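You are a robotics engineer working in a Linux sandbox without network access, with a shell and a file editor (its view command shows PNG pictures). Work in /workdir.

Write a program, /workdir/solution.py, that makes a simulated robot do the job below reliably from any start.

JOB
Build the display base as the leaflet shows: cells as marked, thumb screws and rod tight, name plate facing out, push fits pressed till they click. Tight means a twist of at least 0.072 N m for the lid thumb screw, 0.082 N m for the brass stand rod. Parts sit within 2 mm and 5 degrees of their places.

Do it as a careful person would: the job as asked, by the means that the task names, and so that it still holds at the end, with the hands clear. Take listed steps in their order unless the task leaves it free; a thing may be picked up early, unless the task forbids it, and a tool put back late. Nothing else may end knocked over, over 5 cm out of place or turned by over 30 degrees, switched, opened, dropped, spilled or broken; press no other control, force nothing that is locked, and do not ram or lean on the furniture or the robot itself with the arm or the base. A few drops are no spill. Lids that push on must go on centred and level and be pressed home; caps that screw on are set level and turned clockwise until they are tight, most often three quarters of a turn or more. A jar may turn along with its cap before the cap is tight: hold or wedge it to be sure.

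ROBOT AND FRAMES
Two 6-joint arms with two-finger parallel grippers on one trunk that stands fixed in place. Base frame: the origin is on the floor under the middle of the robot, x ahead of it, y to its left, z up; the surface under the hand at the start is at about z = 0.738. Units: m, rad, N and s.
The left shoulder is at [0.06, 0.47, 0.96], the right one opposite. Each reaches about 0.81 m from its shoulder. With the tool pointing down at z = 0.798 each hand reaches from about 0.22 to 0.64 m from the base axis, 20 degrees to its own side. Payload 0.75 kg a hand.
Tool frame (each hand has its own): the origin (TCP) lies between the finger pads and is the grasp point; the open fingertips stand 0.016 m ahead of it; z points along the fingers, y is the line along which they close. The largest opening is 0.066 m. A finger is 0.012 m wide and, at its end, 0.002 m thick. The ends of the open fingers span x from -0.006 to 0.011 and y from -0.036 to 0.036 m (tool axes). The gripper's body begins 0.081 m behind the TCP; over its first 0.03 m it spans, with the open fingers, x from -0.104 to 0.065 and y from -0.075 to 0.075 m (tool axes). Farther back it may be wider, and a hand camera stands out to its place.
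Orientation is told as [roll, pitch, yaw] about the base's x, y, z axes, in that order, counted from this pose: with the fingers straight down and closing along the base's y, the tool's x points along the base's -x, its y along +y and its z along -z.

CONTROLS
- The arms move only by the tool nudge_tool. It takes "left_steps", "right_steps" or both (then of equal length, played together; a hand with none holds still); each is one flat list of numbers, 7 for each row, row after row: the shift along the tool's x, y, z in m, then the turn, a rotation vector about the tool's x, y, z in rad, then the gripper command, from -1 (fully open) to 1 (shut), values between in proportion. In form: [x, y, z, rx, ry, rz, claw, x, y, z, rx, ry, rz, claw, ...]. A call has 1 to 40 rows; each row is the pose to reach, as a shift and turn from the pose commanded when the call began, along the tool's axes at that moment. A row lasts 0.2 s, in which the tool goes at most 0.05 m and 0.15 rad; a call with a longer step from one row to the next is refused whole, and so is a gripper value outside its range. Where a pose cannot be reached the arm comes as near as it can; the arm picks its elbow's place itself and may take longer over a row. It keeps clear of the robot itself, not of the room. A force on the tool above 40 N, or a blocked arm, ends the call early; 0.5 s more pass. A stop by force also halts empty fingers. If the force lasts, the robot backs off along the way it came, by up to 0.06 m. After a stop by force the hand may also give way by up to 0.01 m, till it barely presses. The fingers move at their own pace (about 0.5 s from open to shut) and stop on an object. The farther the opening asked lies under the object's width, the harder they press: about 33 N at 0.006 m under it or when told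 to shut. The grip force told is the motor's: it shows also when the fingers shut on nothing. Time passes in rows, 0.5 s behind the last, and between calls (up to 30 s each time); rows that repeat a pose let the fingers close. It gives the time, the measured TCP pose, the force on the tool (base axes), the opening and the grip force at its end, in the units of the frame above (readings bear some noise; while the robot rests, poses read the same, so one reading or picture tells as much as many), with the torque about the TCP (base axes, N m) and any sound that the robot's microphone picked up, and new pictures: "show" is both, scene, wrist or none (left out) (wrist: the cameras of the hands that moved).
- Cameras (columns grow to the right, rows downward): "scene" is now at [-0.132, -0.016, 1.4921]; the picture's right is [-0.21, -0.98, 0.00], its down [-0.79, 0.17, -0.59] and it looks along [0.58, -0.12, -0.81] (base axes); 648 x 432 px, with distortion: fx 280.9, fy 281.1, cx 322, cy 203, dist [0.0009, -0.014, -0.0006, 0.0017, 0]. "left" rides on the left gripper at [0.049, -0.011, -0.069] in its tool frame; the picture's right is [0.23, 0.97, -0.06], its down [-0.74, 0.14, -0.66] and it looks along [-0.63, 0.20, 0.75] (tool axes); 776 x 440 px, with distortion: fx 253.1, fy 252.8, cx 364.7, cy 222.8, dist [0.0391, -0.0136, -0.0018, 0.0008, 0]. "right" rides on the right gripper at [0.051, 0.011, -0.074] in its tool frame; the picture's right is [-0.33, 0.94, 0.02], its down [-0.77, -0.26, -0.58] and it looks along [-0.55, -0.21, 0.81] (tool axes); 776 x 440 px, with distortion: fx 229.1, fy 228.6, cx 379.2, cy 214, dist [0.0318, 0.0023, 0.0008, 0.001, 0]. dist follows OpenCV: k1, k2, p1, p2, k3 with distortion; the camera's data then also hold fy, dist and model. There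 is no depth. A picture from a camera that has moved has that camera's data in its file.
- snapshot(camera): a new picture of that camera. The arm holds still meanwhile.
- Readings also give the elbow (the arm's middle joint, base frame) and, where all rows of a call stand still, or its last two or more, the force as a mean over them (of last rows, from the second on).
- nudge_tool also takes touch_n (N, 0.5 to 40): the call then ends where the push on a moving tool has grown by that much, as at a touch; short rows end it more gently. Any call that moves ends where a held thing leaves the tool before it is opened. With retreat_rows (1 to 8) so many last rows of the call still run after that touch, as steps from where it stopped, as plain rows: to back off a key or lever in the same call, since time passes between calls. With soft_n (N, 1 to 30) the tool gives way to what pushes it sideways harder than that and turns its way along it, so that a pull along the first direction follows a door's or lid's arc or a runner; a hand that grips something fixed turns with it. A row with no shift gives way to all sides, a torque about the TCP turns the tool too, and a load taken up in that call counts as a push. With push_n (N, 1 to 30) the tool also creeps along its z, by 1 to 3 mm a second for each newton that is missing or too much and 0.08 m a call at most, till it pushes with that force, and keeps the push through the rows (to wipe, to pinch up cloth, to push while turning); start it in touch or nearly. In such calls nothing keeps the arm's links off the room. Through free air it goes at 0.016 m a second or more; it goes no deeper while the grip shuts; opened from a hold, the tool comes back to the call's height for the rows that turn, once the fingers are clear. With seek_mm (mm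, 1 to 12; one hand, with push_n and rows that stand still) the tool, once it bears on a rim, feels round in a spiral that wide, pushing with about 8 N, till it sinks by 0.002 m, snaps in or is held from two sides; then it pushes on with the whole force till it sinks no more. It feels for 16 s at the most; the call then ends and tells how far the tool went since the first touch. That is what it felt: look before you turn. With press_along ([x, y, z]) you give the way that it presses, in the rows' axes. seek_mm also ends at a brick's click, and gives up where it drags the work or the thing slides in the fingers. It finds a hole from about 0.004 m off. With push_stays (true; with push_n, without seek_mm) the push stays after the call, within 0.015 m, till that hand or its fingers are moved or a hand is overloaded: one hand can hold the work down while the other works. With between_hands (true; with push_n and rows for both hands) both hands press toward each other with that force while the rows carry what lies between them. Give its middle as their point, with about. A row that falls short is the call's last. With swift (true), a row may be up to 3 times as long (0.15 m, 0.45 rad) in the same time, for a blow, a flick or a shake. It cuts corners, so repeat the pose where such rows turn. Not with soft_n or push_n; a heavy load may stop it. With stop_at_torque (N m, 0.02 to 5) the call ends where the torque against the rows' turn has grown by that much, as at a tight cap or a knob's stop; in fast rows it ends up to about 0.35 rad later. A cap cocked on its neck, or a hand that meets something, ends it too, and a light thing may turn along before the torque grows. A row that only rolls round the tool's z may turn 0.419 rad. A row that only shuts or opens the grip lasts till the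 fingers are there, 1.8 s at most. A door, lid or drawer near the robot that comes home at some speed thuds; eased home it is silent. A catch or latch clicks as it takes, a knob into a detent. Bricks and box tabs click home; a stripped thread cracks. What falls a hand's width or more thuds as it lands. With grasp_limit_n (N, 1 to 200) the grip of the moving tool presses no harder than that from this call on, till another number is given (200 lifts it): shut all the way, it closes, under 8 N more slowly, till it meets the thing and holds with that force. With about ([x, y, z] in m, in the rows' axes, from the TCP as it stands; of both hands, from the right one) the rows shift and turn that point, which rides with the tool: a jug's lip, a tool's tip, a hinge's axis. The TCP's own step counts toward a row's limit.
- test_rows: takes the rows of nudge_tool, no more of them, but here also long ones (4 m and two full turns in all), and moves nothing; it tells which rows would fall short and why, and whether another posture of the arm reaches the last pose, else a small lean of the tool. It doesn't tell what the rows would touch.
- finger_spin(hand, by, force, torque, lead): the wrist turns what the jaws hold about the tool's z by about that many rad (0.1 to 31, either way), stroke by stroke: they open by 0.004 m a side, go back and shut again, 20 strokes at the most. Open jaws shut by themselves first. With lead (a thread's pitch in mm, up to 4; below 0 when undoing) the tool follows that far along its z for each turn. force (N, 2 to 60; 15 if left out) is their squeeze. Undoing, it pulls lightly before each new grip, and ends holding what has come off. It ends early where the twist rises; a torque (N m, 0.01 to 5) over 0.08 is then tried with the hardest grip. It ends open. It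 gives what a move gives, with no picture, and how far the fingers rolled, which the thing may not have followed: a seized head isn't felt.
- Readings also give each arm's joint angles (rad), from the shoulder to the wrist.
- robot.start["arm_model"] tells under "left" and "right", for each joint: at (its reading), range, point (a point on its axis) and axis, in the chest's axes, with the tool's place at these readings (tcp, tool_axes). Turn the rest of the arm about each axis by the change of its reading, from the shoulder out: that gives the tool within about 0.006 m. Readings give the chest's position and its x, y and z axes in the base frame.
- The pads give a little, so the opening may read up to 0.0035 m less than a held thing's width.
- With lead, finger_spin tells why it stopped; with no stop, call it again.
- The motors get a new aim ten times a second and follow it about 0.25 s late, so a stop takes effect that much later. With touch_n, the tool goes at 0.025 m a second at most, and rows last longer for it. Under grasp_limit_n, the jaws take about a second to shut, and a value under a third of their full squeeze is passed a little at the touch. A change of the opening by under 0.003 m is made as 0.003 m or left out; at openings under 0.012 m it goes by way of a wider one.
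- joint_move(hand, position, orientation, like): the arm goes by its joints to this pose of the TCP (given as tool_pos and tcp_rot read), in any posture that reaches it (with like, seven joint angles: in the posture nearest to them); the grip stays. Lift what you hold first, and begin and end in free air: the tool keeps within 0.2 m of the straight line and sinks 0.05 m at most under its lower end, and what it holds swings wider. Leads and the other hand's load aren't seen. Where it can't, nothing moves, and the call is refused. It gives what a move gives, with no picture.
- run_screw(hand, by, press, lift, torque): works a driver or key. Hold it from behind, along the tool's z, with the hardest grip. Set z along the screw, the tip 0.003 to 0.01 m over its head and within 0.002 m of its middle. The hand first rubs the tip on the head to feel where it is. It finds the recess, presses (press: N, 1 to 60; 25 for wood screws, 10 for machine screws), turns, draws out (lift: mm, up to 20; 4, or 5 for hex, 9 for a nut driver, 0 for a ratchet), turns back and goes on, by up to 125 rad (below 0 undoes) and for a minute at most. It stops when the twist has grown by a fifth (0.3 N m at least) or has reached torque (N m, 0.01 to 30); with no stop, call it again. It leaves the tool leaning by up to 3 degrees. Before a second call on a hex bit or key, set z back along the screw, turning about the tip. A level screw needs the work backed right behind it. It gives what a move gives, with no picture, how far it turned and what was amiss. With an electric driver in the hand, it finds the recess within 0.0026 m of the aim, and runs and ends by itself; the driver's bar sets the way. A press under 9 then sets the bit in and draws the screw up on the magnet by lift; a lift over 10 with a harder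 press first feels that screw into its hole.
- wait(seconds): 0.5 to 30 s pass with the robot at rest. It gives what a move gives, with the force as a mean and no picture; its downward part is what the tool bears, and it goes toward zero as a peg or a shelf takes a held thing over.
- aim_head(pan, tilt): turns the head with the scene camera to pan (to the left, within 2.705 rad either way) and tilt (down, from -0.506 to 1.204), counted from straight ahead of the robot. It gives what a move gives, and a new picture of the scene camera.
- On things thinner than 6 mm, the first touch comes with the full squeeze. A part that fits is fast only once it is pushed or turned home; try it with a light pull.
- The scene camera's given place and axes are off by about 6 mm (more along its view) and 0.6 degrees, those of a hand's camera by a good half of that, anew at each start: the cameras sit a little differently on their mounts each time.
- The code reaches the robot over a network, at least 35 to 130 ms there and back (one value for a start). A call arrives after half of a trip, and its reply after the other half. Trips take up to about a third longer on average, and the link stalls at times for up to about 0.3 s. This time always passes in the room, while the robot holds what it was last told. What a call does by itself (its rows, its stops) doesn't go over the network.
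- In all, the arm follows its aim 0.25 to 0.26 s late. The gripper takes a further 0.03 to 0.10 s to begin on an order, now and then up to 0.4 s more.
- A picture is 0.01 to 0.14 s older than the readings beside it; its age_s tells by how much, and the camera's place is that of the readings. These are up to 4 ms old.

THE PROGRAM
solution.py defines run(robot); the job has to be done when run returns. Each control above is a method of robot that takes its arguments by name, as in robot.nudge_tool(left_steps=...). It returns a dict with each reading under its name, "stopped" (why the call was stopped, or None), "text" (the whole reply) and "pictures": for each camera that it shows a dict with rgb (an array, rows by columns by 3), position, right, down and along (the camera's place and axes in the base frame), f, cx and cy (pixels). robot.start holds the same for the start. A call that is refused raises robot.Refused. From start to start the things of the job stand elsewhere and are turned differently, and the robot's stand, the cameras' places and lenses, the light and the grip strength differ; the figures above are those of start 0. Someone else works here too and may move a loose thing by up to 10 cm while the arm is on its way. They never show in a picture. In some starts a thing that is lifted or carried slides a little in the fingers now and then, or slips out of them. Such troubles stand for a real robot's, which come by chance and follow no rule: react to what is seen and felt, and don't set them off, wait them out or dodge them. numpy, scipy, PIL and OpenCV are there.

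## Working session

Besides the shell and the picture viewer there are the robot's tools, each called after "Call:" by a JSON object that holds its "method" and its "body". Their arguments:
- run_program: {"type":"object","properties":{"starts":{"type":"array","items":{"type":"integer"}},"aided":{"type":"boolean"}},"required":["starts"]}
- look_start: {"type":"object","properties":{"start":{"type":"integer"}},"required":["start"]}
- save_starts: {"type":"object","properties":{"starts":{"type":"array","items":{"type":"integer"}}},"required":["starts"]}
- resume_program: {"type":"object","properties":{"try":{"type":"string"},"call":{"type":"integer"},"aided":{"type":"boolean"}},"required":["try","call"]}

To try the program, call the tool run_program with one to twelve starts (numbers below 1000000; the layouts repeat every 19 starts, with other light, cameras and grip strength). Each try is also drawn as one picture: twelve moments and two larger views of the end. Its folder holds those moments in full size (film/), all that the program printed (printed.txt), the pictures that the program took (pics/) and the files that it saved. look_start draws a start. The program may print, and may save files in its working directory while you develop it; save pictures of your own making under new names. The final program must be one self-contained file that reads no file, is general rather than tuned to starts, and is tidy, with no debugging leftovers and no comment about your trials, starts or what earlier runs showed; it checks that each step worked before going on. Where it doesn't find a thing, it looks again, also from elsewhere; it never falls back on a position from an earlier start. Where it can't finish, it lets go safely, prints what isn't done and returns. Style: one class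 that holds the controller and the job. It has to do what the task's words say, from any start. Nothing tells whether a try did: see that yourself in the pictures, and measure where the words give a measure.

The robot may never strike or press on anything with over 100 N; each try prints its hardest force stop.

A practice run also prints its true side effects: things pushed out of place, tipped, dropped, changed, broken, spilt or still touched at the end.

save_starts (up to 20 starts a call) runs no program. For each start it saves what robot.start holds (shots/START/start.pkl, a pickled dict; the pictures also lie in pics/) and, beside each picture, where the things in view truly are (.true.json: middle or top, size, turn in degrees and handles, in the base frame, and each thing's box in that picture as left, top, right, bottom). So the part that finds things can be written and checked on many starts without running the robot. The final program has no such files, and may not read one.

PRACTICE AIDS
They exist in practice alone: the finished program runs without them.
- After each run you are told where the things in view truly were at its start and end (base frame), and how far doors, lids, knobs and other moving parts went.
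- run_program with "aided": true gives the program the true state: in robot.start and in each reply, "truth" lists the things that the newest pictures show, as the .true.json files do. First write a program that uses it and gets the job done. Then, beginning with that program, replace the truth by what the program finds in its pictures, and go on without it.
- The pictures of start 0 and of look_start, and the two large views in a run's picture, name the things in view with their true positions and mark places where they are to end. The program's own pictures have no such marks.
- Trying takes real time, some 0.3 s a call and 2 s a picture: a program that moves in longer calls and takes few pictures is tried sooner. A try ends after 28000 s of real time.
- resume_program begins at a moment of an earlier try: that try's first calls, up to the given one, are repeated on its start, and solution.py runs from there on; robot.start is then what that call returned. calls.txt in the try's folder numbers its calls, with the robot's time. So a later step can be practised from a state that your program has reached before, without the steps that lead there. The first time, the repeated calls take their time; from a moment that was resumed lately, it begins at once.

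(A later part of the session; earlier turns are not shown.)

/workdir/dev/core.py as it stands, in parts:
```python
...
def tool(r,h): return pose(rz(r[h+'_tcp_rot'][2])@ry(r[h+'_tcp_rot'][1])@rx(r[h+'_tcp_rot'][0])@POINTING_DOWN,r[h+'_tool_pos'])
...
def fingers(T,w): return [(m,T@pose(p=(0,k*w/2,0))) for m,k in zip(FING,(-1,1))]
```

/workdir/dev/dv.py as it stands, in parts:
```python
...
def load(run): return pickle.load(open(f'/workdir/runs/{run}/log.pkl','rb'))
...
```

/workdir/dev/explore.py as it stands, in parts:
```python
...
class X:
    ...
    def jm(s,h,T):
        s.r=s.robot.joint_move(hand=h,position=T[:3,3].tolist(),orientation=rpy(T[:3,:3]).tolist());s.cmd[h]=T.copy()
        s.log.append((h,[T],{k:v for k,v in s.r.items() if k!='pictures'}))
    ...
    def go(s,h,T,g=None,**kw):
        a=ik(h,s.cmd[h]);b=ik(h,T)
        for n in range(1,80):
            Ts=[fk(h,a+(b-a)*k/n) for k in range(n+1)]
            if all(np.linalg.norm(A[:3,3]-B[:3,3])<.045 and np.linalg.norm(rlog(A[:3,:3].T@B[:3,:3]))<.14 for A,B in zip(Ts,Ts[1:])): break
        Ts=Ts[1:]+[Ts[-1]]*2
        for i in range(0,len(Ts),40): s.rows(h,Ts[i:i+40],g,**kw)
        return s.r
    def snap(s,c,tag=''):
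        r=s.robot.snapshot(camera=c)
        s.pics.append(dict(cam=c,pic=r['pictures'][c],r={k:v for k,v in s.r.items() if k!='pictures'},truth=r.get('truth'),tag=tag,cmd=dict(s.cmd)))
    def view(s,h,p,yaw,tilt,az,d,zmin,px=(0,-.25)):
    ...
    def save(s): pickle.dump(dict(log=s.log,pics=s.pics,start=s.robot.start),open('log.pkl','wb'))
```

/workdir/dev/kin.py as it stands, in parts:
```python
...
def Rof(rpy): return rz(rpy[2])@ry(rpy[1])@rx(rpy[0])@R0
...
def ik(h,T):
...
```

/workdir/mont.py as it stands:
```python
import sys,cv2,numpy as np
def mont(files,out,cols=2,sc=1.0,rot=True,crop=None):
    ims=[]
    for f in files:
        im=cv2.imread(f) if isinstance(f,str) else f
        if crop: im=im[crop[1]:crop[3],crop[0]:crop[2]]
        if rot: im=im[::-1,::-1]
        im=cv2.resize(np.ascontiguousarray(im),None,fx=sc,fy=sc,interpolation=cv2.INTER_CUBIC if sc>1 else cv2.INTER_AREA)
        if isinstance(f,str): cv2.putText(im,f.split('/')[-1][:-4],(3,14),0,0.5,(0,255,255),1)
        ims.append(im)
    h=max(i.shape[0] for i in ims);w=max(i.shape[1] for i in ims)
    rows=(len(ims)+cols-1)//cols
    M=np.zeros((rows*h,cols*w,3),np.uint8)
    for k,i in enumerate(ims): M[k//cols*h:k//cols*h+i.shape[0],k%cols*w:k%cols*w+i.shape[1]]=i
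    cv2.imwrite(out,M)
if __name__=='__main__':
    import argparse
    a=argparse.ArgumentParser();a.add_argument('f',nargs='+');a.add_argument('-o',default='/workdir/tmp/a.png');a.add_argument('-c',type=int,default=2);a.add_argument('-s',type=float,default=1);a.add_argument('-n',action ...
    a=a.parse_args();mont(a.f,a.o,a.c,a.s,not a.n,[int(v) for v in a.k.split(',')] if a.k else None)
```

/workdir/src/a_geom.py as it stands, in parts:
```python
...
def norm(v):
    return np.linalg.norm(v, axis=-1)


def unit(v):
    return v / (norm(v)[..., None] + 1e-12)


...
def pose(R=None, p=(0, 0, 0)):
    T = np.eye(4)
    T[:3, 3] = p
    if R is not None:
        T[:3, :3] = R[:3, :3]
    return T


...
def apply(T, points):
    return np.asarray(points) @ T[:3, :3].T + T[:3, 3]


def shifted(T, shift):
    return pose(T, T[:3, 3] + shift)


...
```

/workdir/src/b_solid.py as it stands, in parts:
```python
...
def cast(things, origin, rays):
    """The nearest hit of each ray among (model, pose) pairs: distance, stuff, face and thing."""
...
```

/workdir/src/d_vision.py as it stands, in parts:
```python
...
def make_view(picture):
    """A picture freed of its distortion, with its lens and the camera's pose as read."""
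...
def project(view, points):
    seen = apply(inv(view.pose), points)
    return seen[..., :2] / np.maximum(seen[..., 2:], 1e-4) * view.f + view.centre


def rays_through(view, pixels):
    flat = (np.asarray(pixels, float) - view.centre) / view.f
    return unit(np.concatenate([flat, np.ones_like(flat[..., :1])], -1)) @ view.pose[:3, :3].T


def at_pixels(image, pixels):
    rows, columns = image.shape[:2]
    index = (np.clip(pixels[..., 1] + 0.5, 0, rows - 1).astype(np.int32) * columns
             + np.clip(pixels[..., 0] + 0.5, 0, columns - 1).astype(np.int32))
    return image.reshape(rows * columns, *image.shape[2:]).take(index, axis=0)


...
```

View /workdir/tmp/a.png

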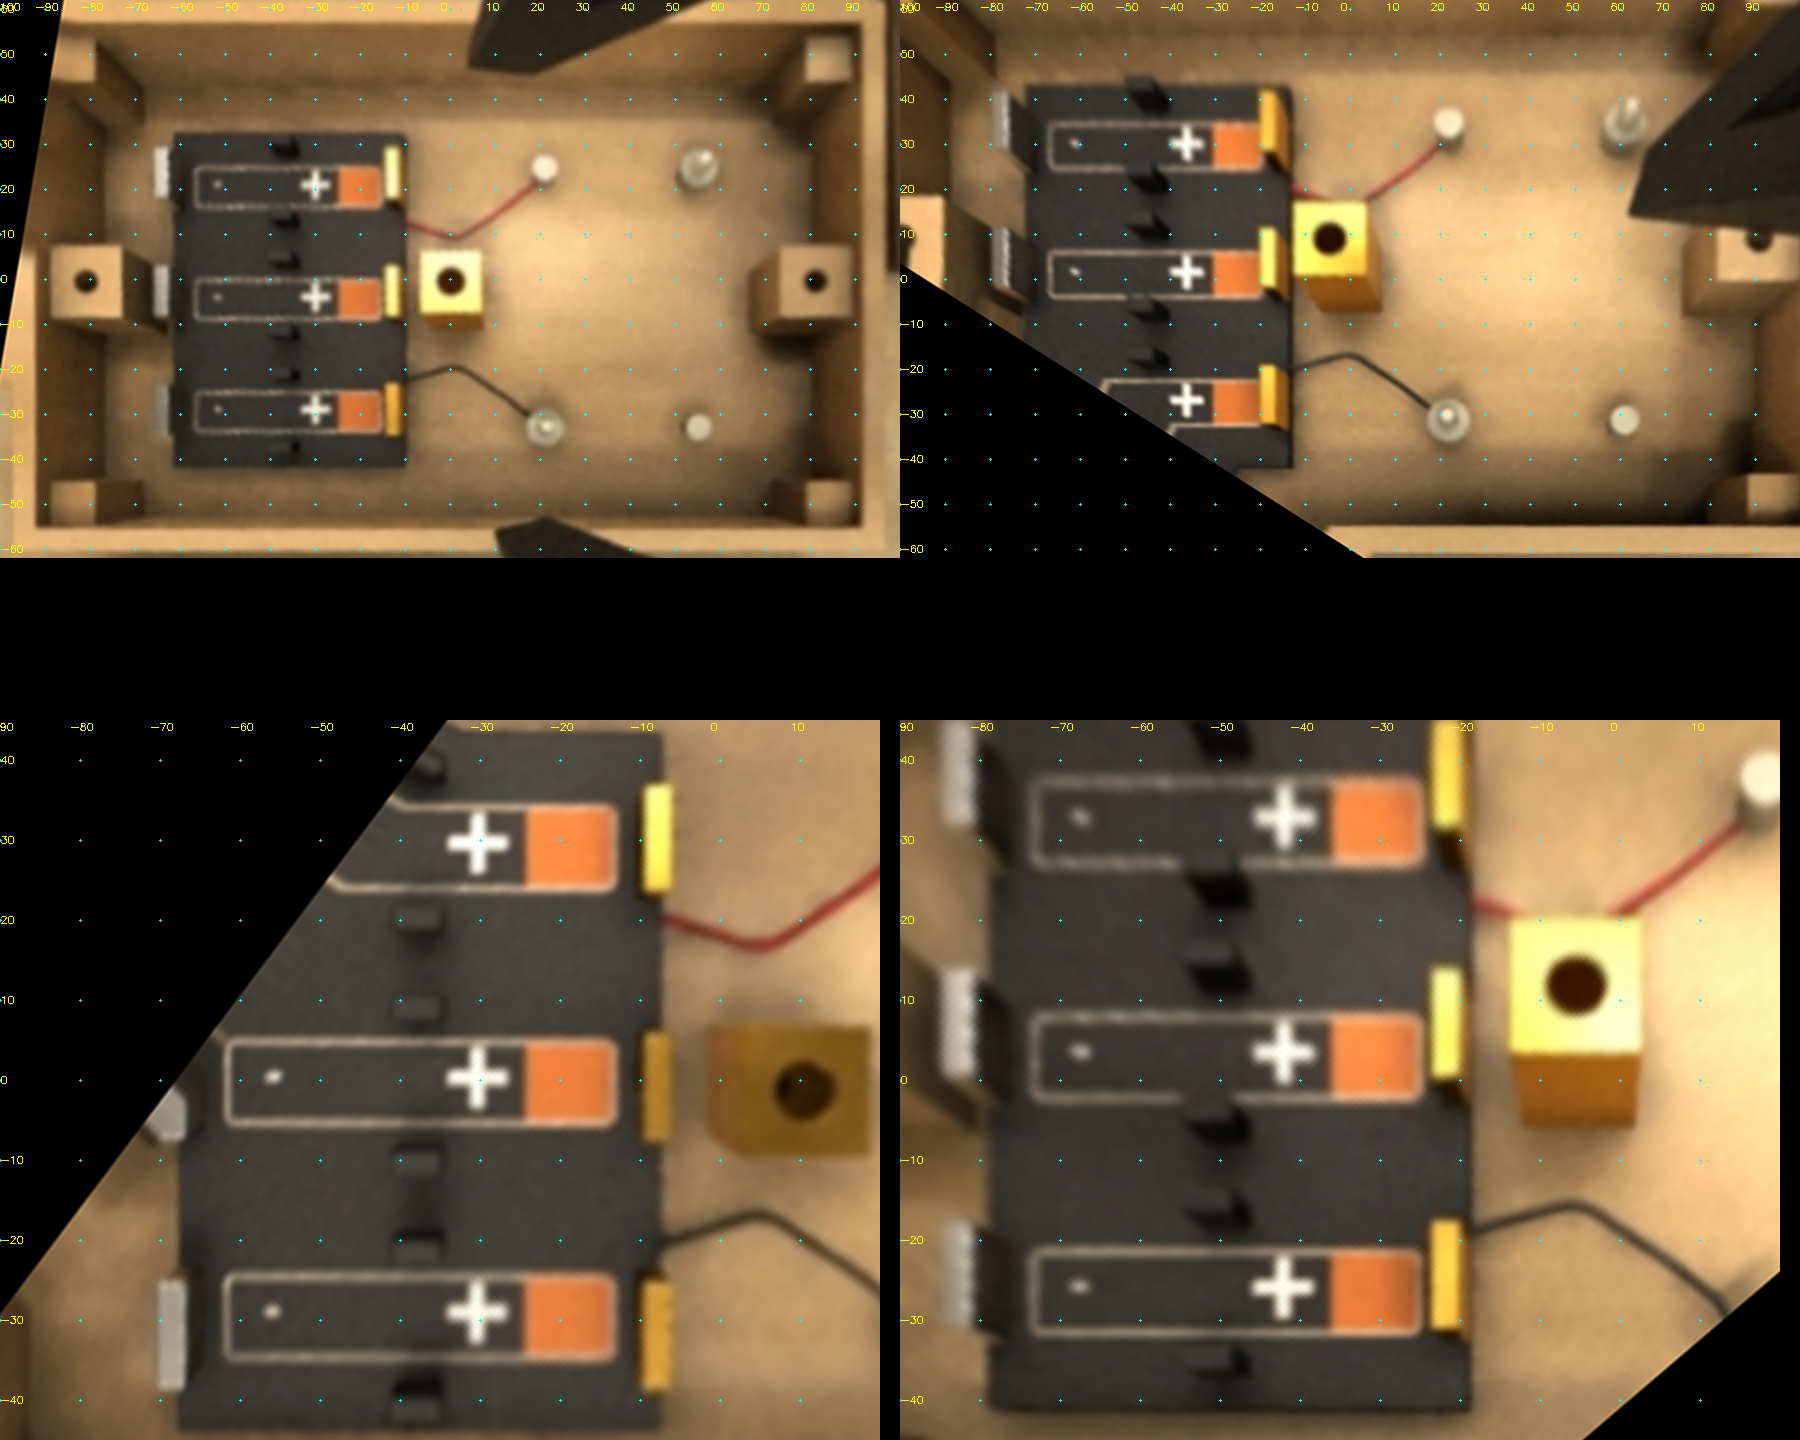

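```bash
cd /workdir; cat >> dev/core.py <<'E'
def fmask(view,T,w):
    g=np.stack(np.meshgrid(np.arange(0,view.rgb.shape[1],4),np.arange(0,view.rgb.shape[0],4)),-1)
    d=cast(fingers(T,w),view.pose[:3,3],rays_through(view,g.reshape(-1,2)))[0].reshape(g.shape[:2])
    m=cv2.dilate((d<1).astype(np.uint8),np.ones((3,3)))
    return cv2.resize(m,view.rgb.shape[1::-1],interpolation=cv2.INTER_NEAREST)==0
def stack(views,T,s,xs,ys,z,res=4,maxd=.25,minel=.55):
    X,Y=np.meshgrid(np.arange(xs[0]*res,xs[1]*res)/res,np.arange(ys[1]*res,ys[0]*res,-1)/res)
    P=apply(T,np.stack([X,Y,X*0+z],-1)*s*MM);L=[]
    for v in views:
        d=v.pose[:3,3]-P.mean((0,1))
        if norm(d)>maxd or unit(d)@T[:3,2]<minel: continue
        uv=project(v,P);im=cv2.remap(v.rgb,uv.astype(np.float32),None,cv2.INTER_CUBIC)
        im[~at_pixels(v.valid,uv)]=np.nan;L.append(im)
    import warnings;warnings.simplefilter('ignore')
    return np.nan_to_num(np.nanmean(L,0))
def grid(im,xs,ys,res,step,label=''):
    im=np.ascontiguousarray(im.clip(0,255).astype(np.uint8)[...,::-1])
    for x in range(-(-xs[0]//step)*step,xs[1],step):
        u=int((x-xs[0])*res);cv2.putText(im,str(x),(u-10,10),0,.35,(0,255,255),1)
        for y in range(-(-ys[0]//step)*step,ys[1],step):
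            v=int((ys[1]-y)*res);cv2.circle(im,(u,v),1,(255,255,0),-1)
            if x<xs[0]+step: cv2.putText(im,str(y),(0,v+3),0,.35,(0,255,255),1)
    cv2.putText(im,label,(25,im.shape[0]-8),0,.5,(255,0,255),2)
    return im
def focus(views,T,s,c,h,zs,size=300,step=5,**kw):
    xs=(c[0]-h,c[0]+h);ys=(c[1]-h,c[1]+h)
    zs=np.arange(zs[0],zs[1]+.1,.5)
    sc=[(np.array(np.gradient(stack(views,T,s,xs,ys,z,2,**kw),axis=(0,1)))**2).sum(axis=(0,3)).__pow__(1.5).mean() for z in zs]
    z=zs[np.argmax(sc)];res=size/(2*h)
    return grid(stack(views,T,s,xs,ys,z,res,**kw),xs,ys,res,step,f'z={z}')
E
cat > tmp/t2.py <<'E'
import sys,time; sys.path.insert(0,'/workdir/dev')
from core import *
D=load('004_start0');s=.977
KIT=pose(rz(-86*DEG),(.488,-.09,.7467))
V=pickle.load(open('tmp/V.pkl','rb'));views=[]
for i in range(1,56):
    p=D['pics'][i];v=make_view(p['pic']);M=shifted(inv(tool(p['r'],'right'))@v.pose,(-.003,-.0037,-.0023));v.pose=V[i];v.valid&=fmask(v,v.pose@inv(M),.066);views.append(v)
R=[((0,0),12,(10,32)),((81,0),12,(20,34)),((-81,0),12,(20,34)),((84,49),12,(20,32)),((-28,0),12,(4,20)),((-68,-36),12,(4,16)),((-68,36),12,(4,16)),((-12,28),12,(18,30)),((-68,28),12,(18,30)),((22,30),8,(4,25)),((60,-30),8,(4,25)),((22,-30),8,(4,17)),((60,30),8,(4,17)),((22,-30),8,(19,28)),((0,-18),12,(0,12)),
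((130,-100),25,(0,25)),((130,-60),25,(0,25)),((-160,-45),25,(0,8)),((228,-92),40,(0,15)),((190,90),20,(10,25))]
mont([focus(views,KIT,s,*a,step=5 if a[1]<20 else 10,**({'maxd':.35,'minel':.3} if a[0][0]<-100 else {})) for a in R],'tmp/a.png',5,1,False)
E
export OMP_NUM_THREADS=1 OPENBLAS_NUM_THREADS=1; python3 tmp/t2.py
```

```text
(no output)
```

View /workdir/tmp/a.png

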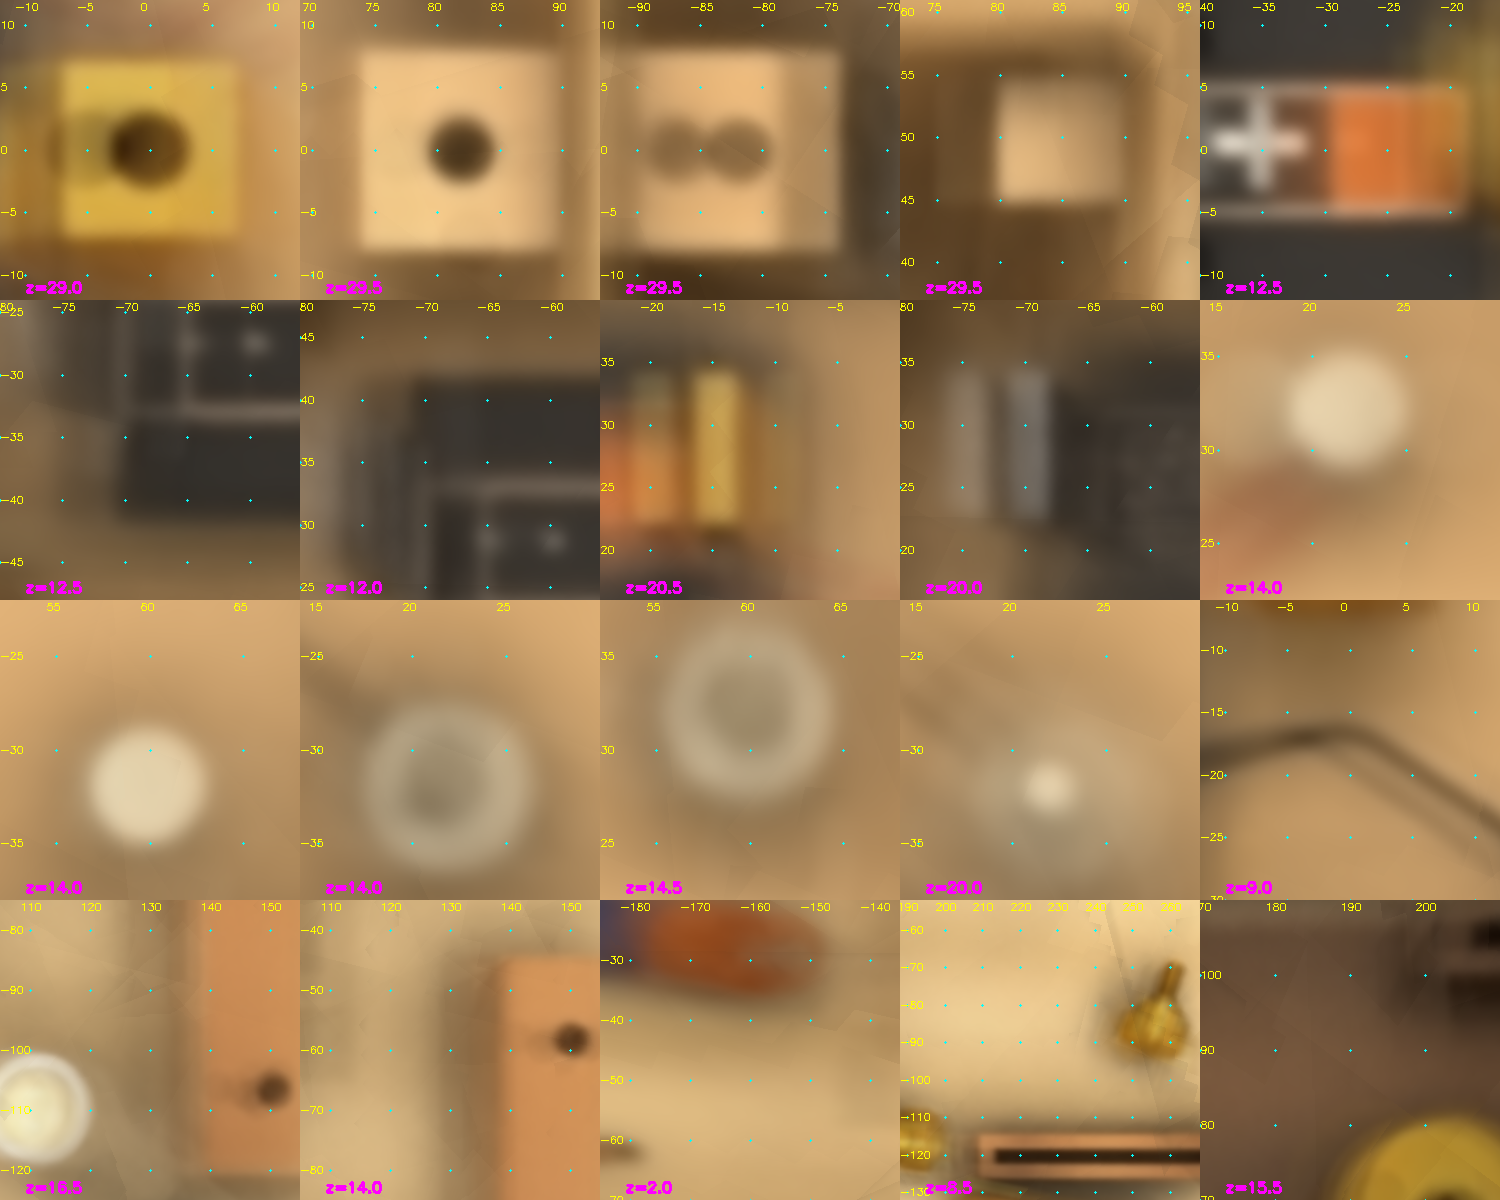

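```bash
cd /workdir; cat > solution.py <<'E'
import sys; sys.path.insert(0,'/workdir/dev')
from explore import *
def run(robot):
    x=X(robot);rng=np.random.default_rng(0);t0=time.time()
    P=lambda p,r=(0,0,0):pose(Rof(r),p)
    tr={}
    for t in robot.start['truth'] if isinstance(robot.start['truth'],list) else robot.start['truth']['things']: tr[t['name']]=np.array(t['centre'])
    x.jm('left',P([.3,.3,1.]));x.jm('right',P([.3,-.6,1.]))
    rod=tr['brass stand rod']
    def tour(h,p,n,d,zmin,tag,sp=(0,0),yr=(-3.1,1.9)):
        Ts=[]
        for k in range(20000):
            T=x.view(h,np.array(p)+[*(rng.uniform(-1,1,2)*sp),0],rng.uniform(*yr),rng.uniform(0,.6),rng.uniform(-3.2,3.2),rng.uniform(*d),zmin,(0,-.15))
            if T is not None and (T[2,3]>.93 or np.linalg.norm((T@[0,0,-.08,1])[:2]-rod[:2])>.15 and T[0,3]<rod[0]): Ts.append(T)
            if len(Ts)==n: break
        Ts.sort(key=lambda T:ik(h,T)[5])
        for T in Ts:
            x.go(h,T);x.snap(h,tag)
            if x.r['stopped']: print(tag,x.r['stopped'])
    tour('left',[.45,.12,.76],8,(.25,.35),.94,'wide',(.04,.1))
    x.go('left',P([.34,.2,.95]))
    tour('left',tr['dimmer board'],12,(.11,.15),.805,'board',(.01,.01))
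    tour('left',tr['flasher module'],8,(.10,.14),.80,'flasher')
    tour('left',[.42,.07,.75],6,(.12,.15),.80,'cell')
    x.go('left',P([.36,.1,.95]))
    for p in ([.47,.249,.90],[.48,.235,.88]):
        x.go('left',P(p,(0,-.5,0)));x.snap('left','rod')
    x.go('left',P([.42,.2,.93],(0,-.5,0)))
    x.go('left',P([.49,.2,.90],(0,-.4,1)));x.snap('left','rod')
    x.go('left',P([.52,.12,.90],(0,-.4,1)))
    x.go('left',P([.57,.2,.81],(0,-.4,1.2)));x.snap('left','mount')
    x.go('left',P([.575,.215,.795],(0,-.5,1.2)));x.snap('left','mount')
    x.go('left',P([.52,.1,.90],(0,-.4,1)))
    x.go('left',P([.4,.15,1.0],(0,-.7,-1.57)))
    for yaw in (0,1.57,-1.57):
        x.go('right',P([.4,-.05,.94],(0,0,yaw)));x.snap('left','other')
    x.save()
E
```

```text
(no output)
```

Call:
{"method": "run_program", "body": {"starts": [0], "aided": true}}

```text
start 0: the program crashed; ended at 70 s after 56 calls; force stops 0; side effects: none; picture: runs/005_start0/film.png
truly, at the start (base frame, m): base lid middle [0.566, -0.283, 0.755], turned 95.0 degrees; name plate middle [0.368, -0.329, 0.758], turned 82.0 degrees; battery cell middle [0.412, 0.286, 0.753], turned 133.0 degrees; battery cell middle [0.491, 0.169, 0.753], turned -112.0 degrees; battery cell middle [0.453, 0.076, 0.754], turned -96.0 degrees; dimmer board middle [0.397, 0.209, 0.77], turned 6.0 degrees; flasher module middle [0.321, 0.22, 0.752], turned -106.0 degrees; lid thumb screw middle [0.426, -0.347, 0.754], turned 75.0 degrees; lid thumb screw middle [0.388, -0.277, 0.754], turned 176.0 degrees; dimmer cap middle [0.36, -0.229, 0.754], turned 39.0 degrees; uplight lamp middle [0.389, -0.205, 0.757], turned 86.0 degrees; uplight lamp middle [0.344, 0.143, 0.757], turned -126.0 degrees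; brass stand rod middle [0.516, 0.249, 0.814], turned 124.0 degrees; hull mount middle [0.584, 0.249, 0.76], turned -144.0 degrees; display base box middle [0.488, -0.09, 0.763], turned -86.0 degrees; display base board middle [0.469, -0.091, 0.755], turned -86.0 degrees
truly, at the end (base frame, m): base lid middle [0.566, -0.283, 0.755], turned 95.0 degrees; name plate middle [0.368, -0.329, 0.758], turned 82.0 degrees; battery cell middle [0.412, 0.286, 0.753], turned 133.0 degrees; battery cell middle [0.491, 0.169, 0.753], turned -112.0 degrees; battery cell middle [0.453, 0.076, 0.754], turned -96.0 degrees; dimmer board middle [0.397, 0.209, 0.77], turned 6.0 degrees; flasher module middle [0.321, 0.22, 0.752], turned -106.0 degrees; lid thumb screw middle [0.426, -0.347, 0.754], turned 75.0 degrees; lid thumb screw middle [0.388, -0.277, 0.754], turned 176.0 degrees; dimmer cap middle [0.36, -0.229, 0.754], turned 39.0 degrees; uplight lamp middle [0.389, -0.205, 0.757], turned 86.0 degrees; uplight lamp middle [0.344, 0.143, 0.757], turned -126.0 degrees; brass stand rod middle [0.516, 0.249, 0.814], turned 124.0 degrees; hull mount middle [0.584, 0.249, 0.76], turned -144.0 degrees; display base leaflet middle [0.773, 0.057, 0.871], turned -90.0 degrees; yellow duster middle [0.462, -0.672, 0.757], its own corners [[0.536, -0.603, 0.739], [0.559, -0.713, 0.739], [0.443, -0.632, 0.778], [0.399, -0.566, 0.739]], 23% lying open
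Traceback (most recent call last):
  File "solution.py", line 33, in run
    x.go('left',P([.52,.1,.90],(0,-.4,1)))
    ~~~~^^^^^^^^^^^^^^^^^^^^^^^^^^^^^^^^^^
  File "/workdir/dev/explore.py", line 22, in go
    Ts=[fk(h,a+(b-a)*k/n) for k in range(n+1)]
                ~^~
TypeError: unsupported operand type(s) for -: 'NoneType' and 'float'
```

```bash
cd /workdir; python3 - <<'E'
import sys; sys.path.insert(0,'dev')
from dv import *
import glob
D=load(sorted(glob.glob('runs/*'))[-1][5:]);print(sorted(glob.glob('runs/*'))[-1],[(i,p['tag']) for i,p in enumerate(D['pics'])])
P=D['pics']
mont([cv2.putText(P[i]['pic']['rgb'][::-1,::-1,::-1][60:400,200:600].copy(),str(i),(10,20),0,.7,(0,255,255),2) for i in (9,12,15,18,21,24,27,35,38,39,40,41)],'tmp/a.png',3,1.5,False)
E
```

```text
Traceback (most recent call last):
  File "<stdin>", line 4, in <module>
  File "/workdir/dev/dv.py", line 15, in load
    def load(run): return pickle.load(open(f'/workdir/runs/{run}/log.pkl','rb'))
                                      ~~~~^^^^^^^^^^^^^^^^^^^^^^^^^^^^^^^^^^^^^
FileNotFoundError: [Errno 2] No such file or directory: '/workdir/runs/005_start0/log.pkl'
```

View /workdir/tmp/a.png

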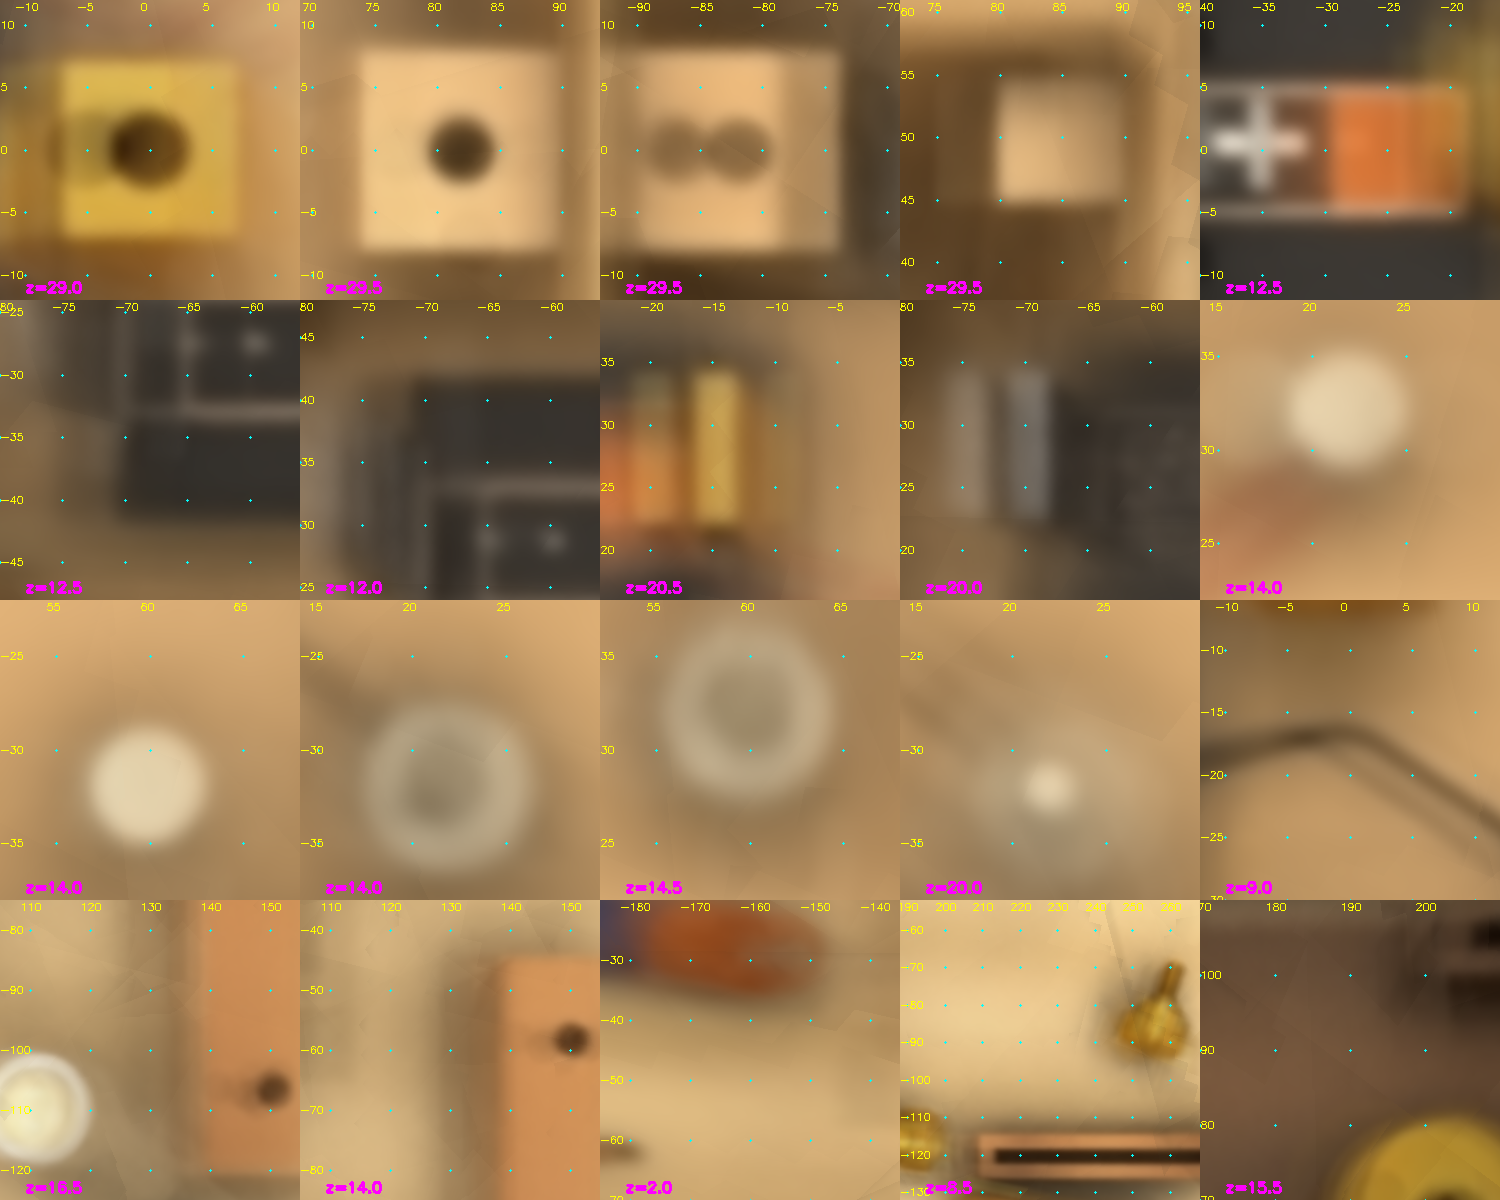

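```bash
cd /workdir; python3 - <<'E'
s=open('solution.py').read()
s=s.replace("[.52,.1,.90]","[.5,.17,.90]").replace("[.52,.12,.90]","[.5,.17,.90]").replace("P([.49,.2,.90],(0,-.4,1))","P([.46,.17,.90],(0,-.4,.7))")
s=s.replace("P([.57,.2,.81],(0,-.4,1.2))","P([.55,.19,.81],(0,-.3,.9))").replace("P([.575,.215,.795],(0,-.5,1.2))","P([.56,.2,.795],(0,-.4,1.))")
open('solution.py','w').write(s)
s=open('dev/explore.py').read()
s=s.replace("        for n in range(1,80):","        if b is None: print('unreach',T[:3,3]);return\n        for n in range(1,80):")
open('dev/explore.py','w').write(s)
E
```

```text
(no output)
```

Call:
{"method": "run_program", "body": {"starts": [0], "aided": true}}

```text
start 0: the program ran to its end; ended at 91 s after 64 calls; force stops 0; side effects: none; picture: runs/006_start0/film.png
truly, at the start (base frame, m): base lid middle [0.566, -0.283, 0.755], turned 95.0 degrees; name plate middle [0.368, -0.329, 0.758], turned 82.0 degrees; battery cell middle [0.412, 0.286, 0.753], turned 133.0 degrees; battery cell middle [0.491, 0.169, 0.753], turned -112.0 degrees; battery cell middle [0.453, 0.076, 0.754], turned -96.0 degrees; dimmer board middle [0.397, 0.209, 0.77], turned 6.0 degrees; flasher module middle [0.321, 0.22, 0.752], turned -106.0 degrees; lid thumb screw middle [0.426, -0.347, 0.754], turned 75.0 degrees; lid thumb screw middle [0.388, -0.277, 0.754], turned 176.0 degrees; dimmer cap middle [0.36, -0.229, 0.754], turned 39.0 degrees; uplight lamp middle [0.389, -0.205, 0.757], turned 86.0 degrees; uplight lamp middle [0.344, 0.143, 0.757], turned -126.0 degrees; brass stand rod middle [0.516, 0.249, 0.814], turned 124.0 degrees; hull mount middle [0.584, 0.249, 0.76], turned -144.0 degrees; display base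 box middle [0.488, -0.09, 0.763], turned -86.0 degrees; display base board middle [0.469, -0.091, 0.755], turned -86.0 degrees
truly, at the end (base frame, m): base lid middle [0.566, -0.283, 0.755], turned 95.0 degrees; name plate middle [0.368, -0.329, 0.758], turned 82.0 degrees; battery cell middle [0.412, 0.286, 0.753], turned 133.0 degrees; battery cell middle [0.491, 0.169, 0.753], turned -112.0 degrees; battery cell middle [0.453, 0.076, 0.754], turned -96.0 degrees; dimmer board middle [0.397, 0.209, 0.77], turned 6.0 degrees; flasher module middle [0.321, 0.22, 0.752], turned -106.0 degrees; lid thumb screw middle [0.426, -0.347, 0.754], turned 75.0 degrees; lid thumb screw middle [0.388, -0.277, 0.754], turned 176.0 degrees; dimmer cap middle [0.36, -0.229, 0.754], turned 39.0 degrees; uplight lamp middle [0.389, -0.205, 0.757], turned 86.0 degrees; uplight lamp middle [0.344, 0.143, 0.757], turned -126.0 degrees; brass stand rod middle [0.516, 0.249, 0.814], turned 124.0 degrees; hull mount middle [0.584, 0.249, 0.76], turned -144.0 degrees; display base box middle [0.488, -0.09, 0.763], turned -86.0 degrees; display base board middle [0.469, -0.091, 0.755], turned -86.0 degrees
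```

```bash
cd /workdir; python3 - <<'E'
import sys; sys.path.insert(0,'dev')
from dv import *
import glob
D=load('006_start0');print([(i,p['tag']) for i,p in enumerate(D['pics'])])
P=D['pics'];n=len(P)
mont([cv2.putText(P[i]['pic']['rgb'][::-1,::-1,::-1][40:380,200:600].copy(),str(i),(10,20),0,.7,(0,255,255),2) for i in (9,12,15,18,21,24,n-8,n-5,n-4,n-3,n-2,n-1)],'tmp/a.png',4,1.15,False)
E
```

```text
[(0, 'wide'), (1, 'wide'), (2, 'wide'), (3, 'wide'), (4, 'wide'), (5, 'wide'), (6, 'wide'), (7, 'wide'), (8, 'board'), (9, 'board'), (10, 'board'), (11, 'board'), (12, 'board'), (13, 'board'), (14, 'board'), (15, 'board'), (16, 'board'), (17, 'board'), (18, 'board'), (19, 'board'), (20, 'rod'), (21, 'rod'), (22, 'rod'), (23, 'mount'), (24, 'mount'), (25, 'other'), (26, 'other'), (27, 'other')]
```

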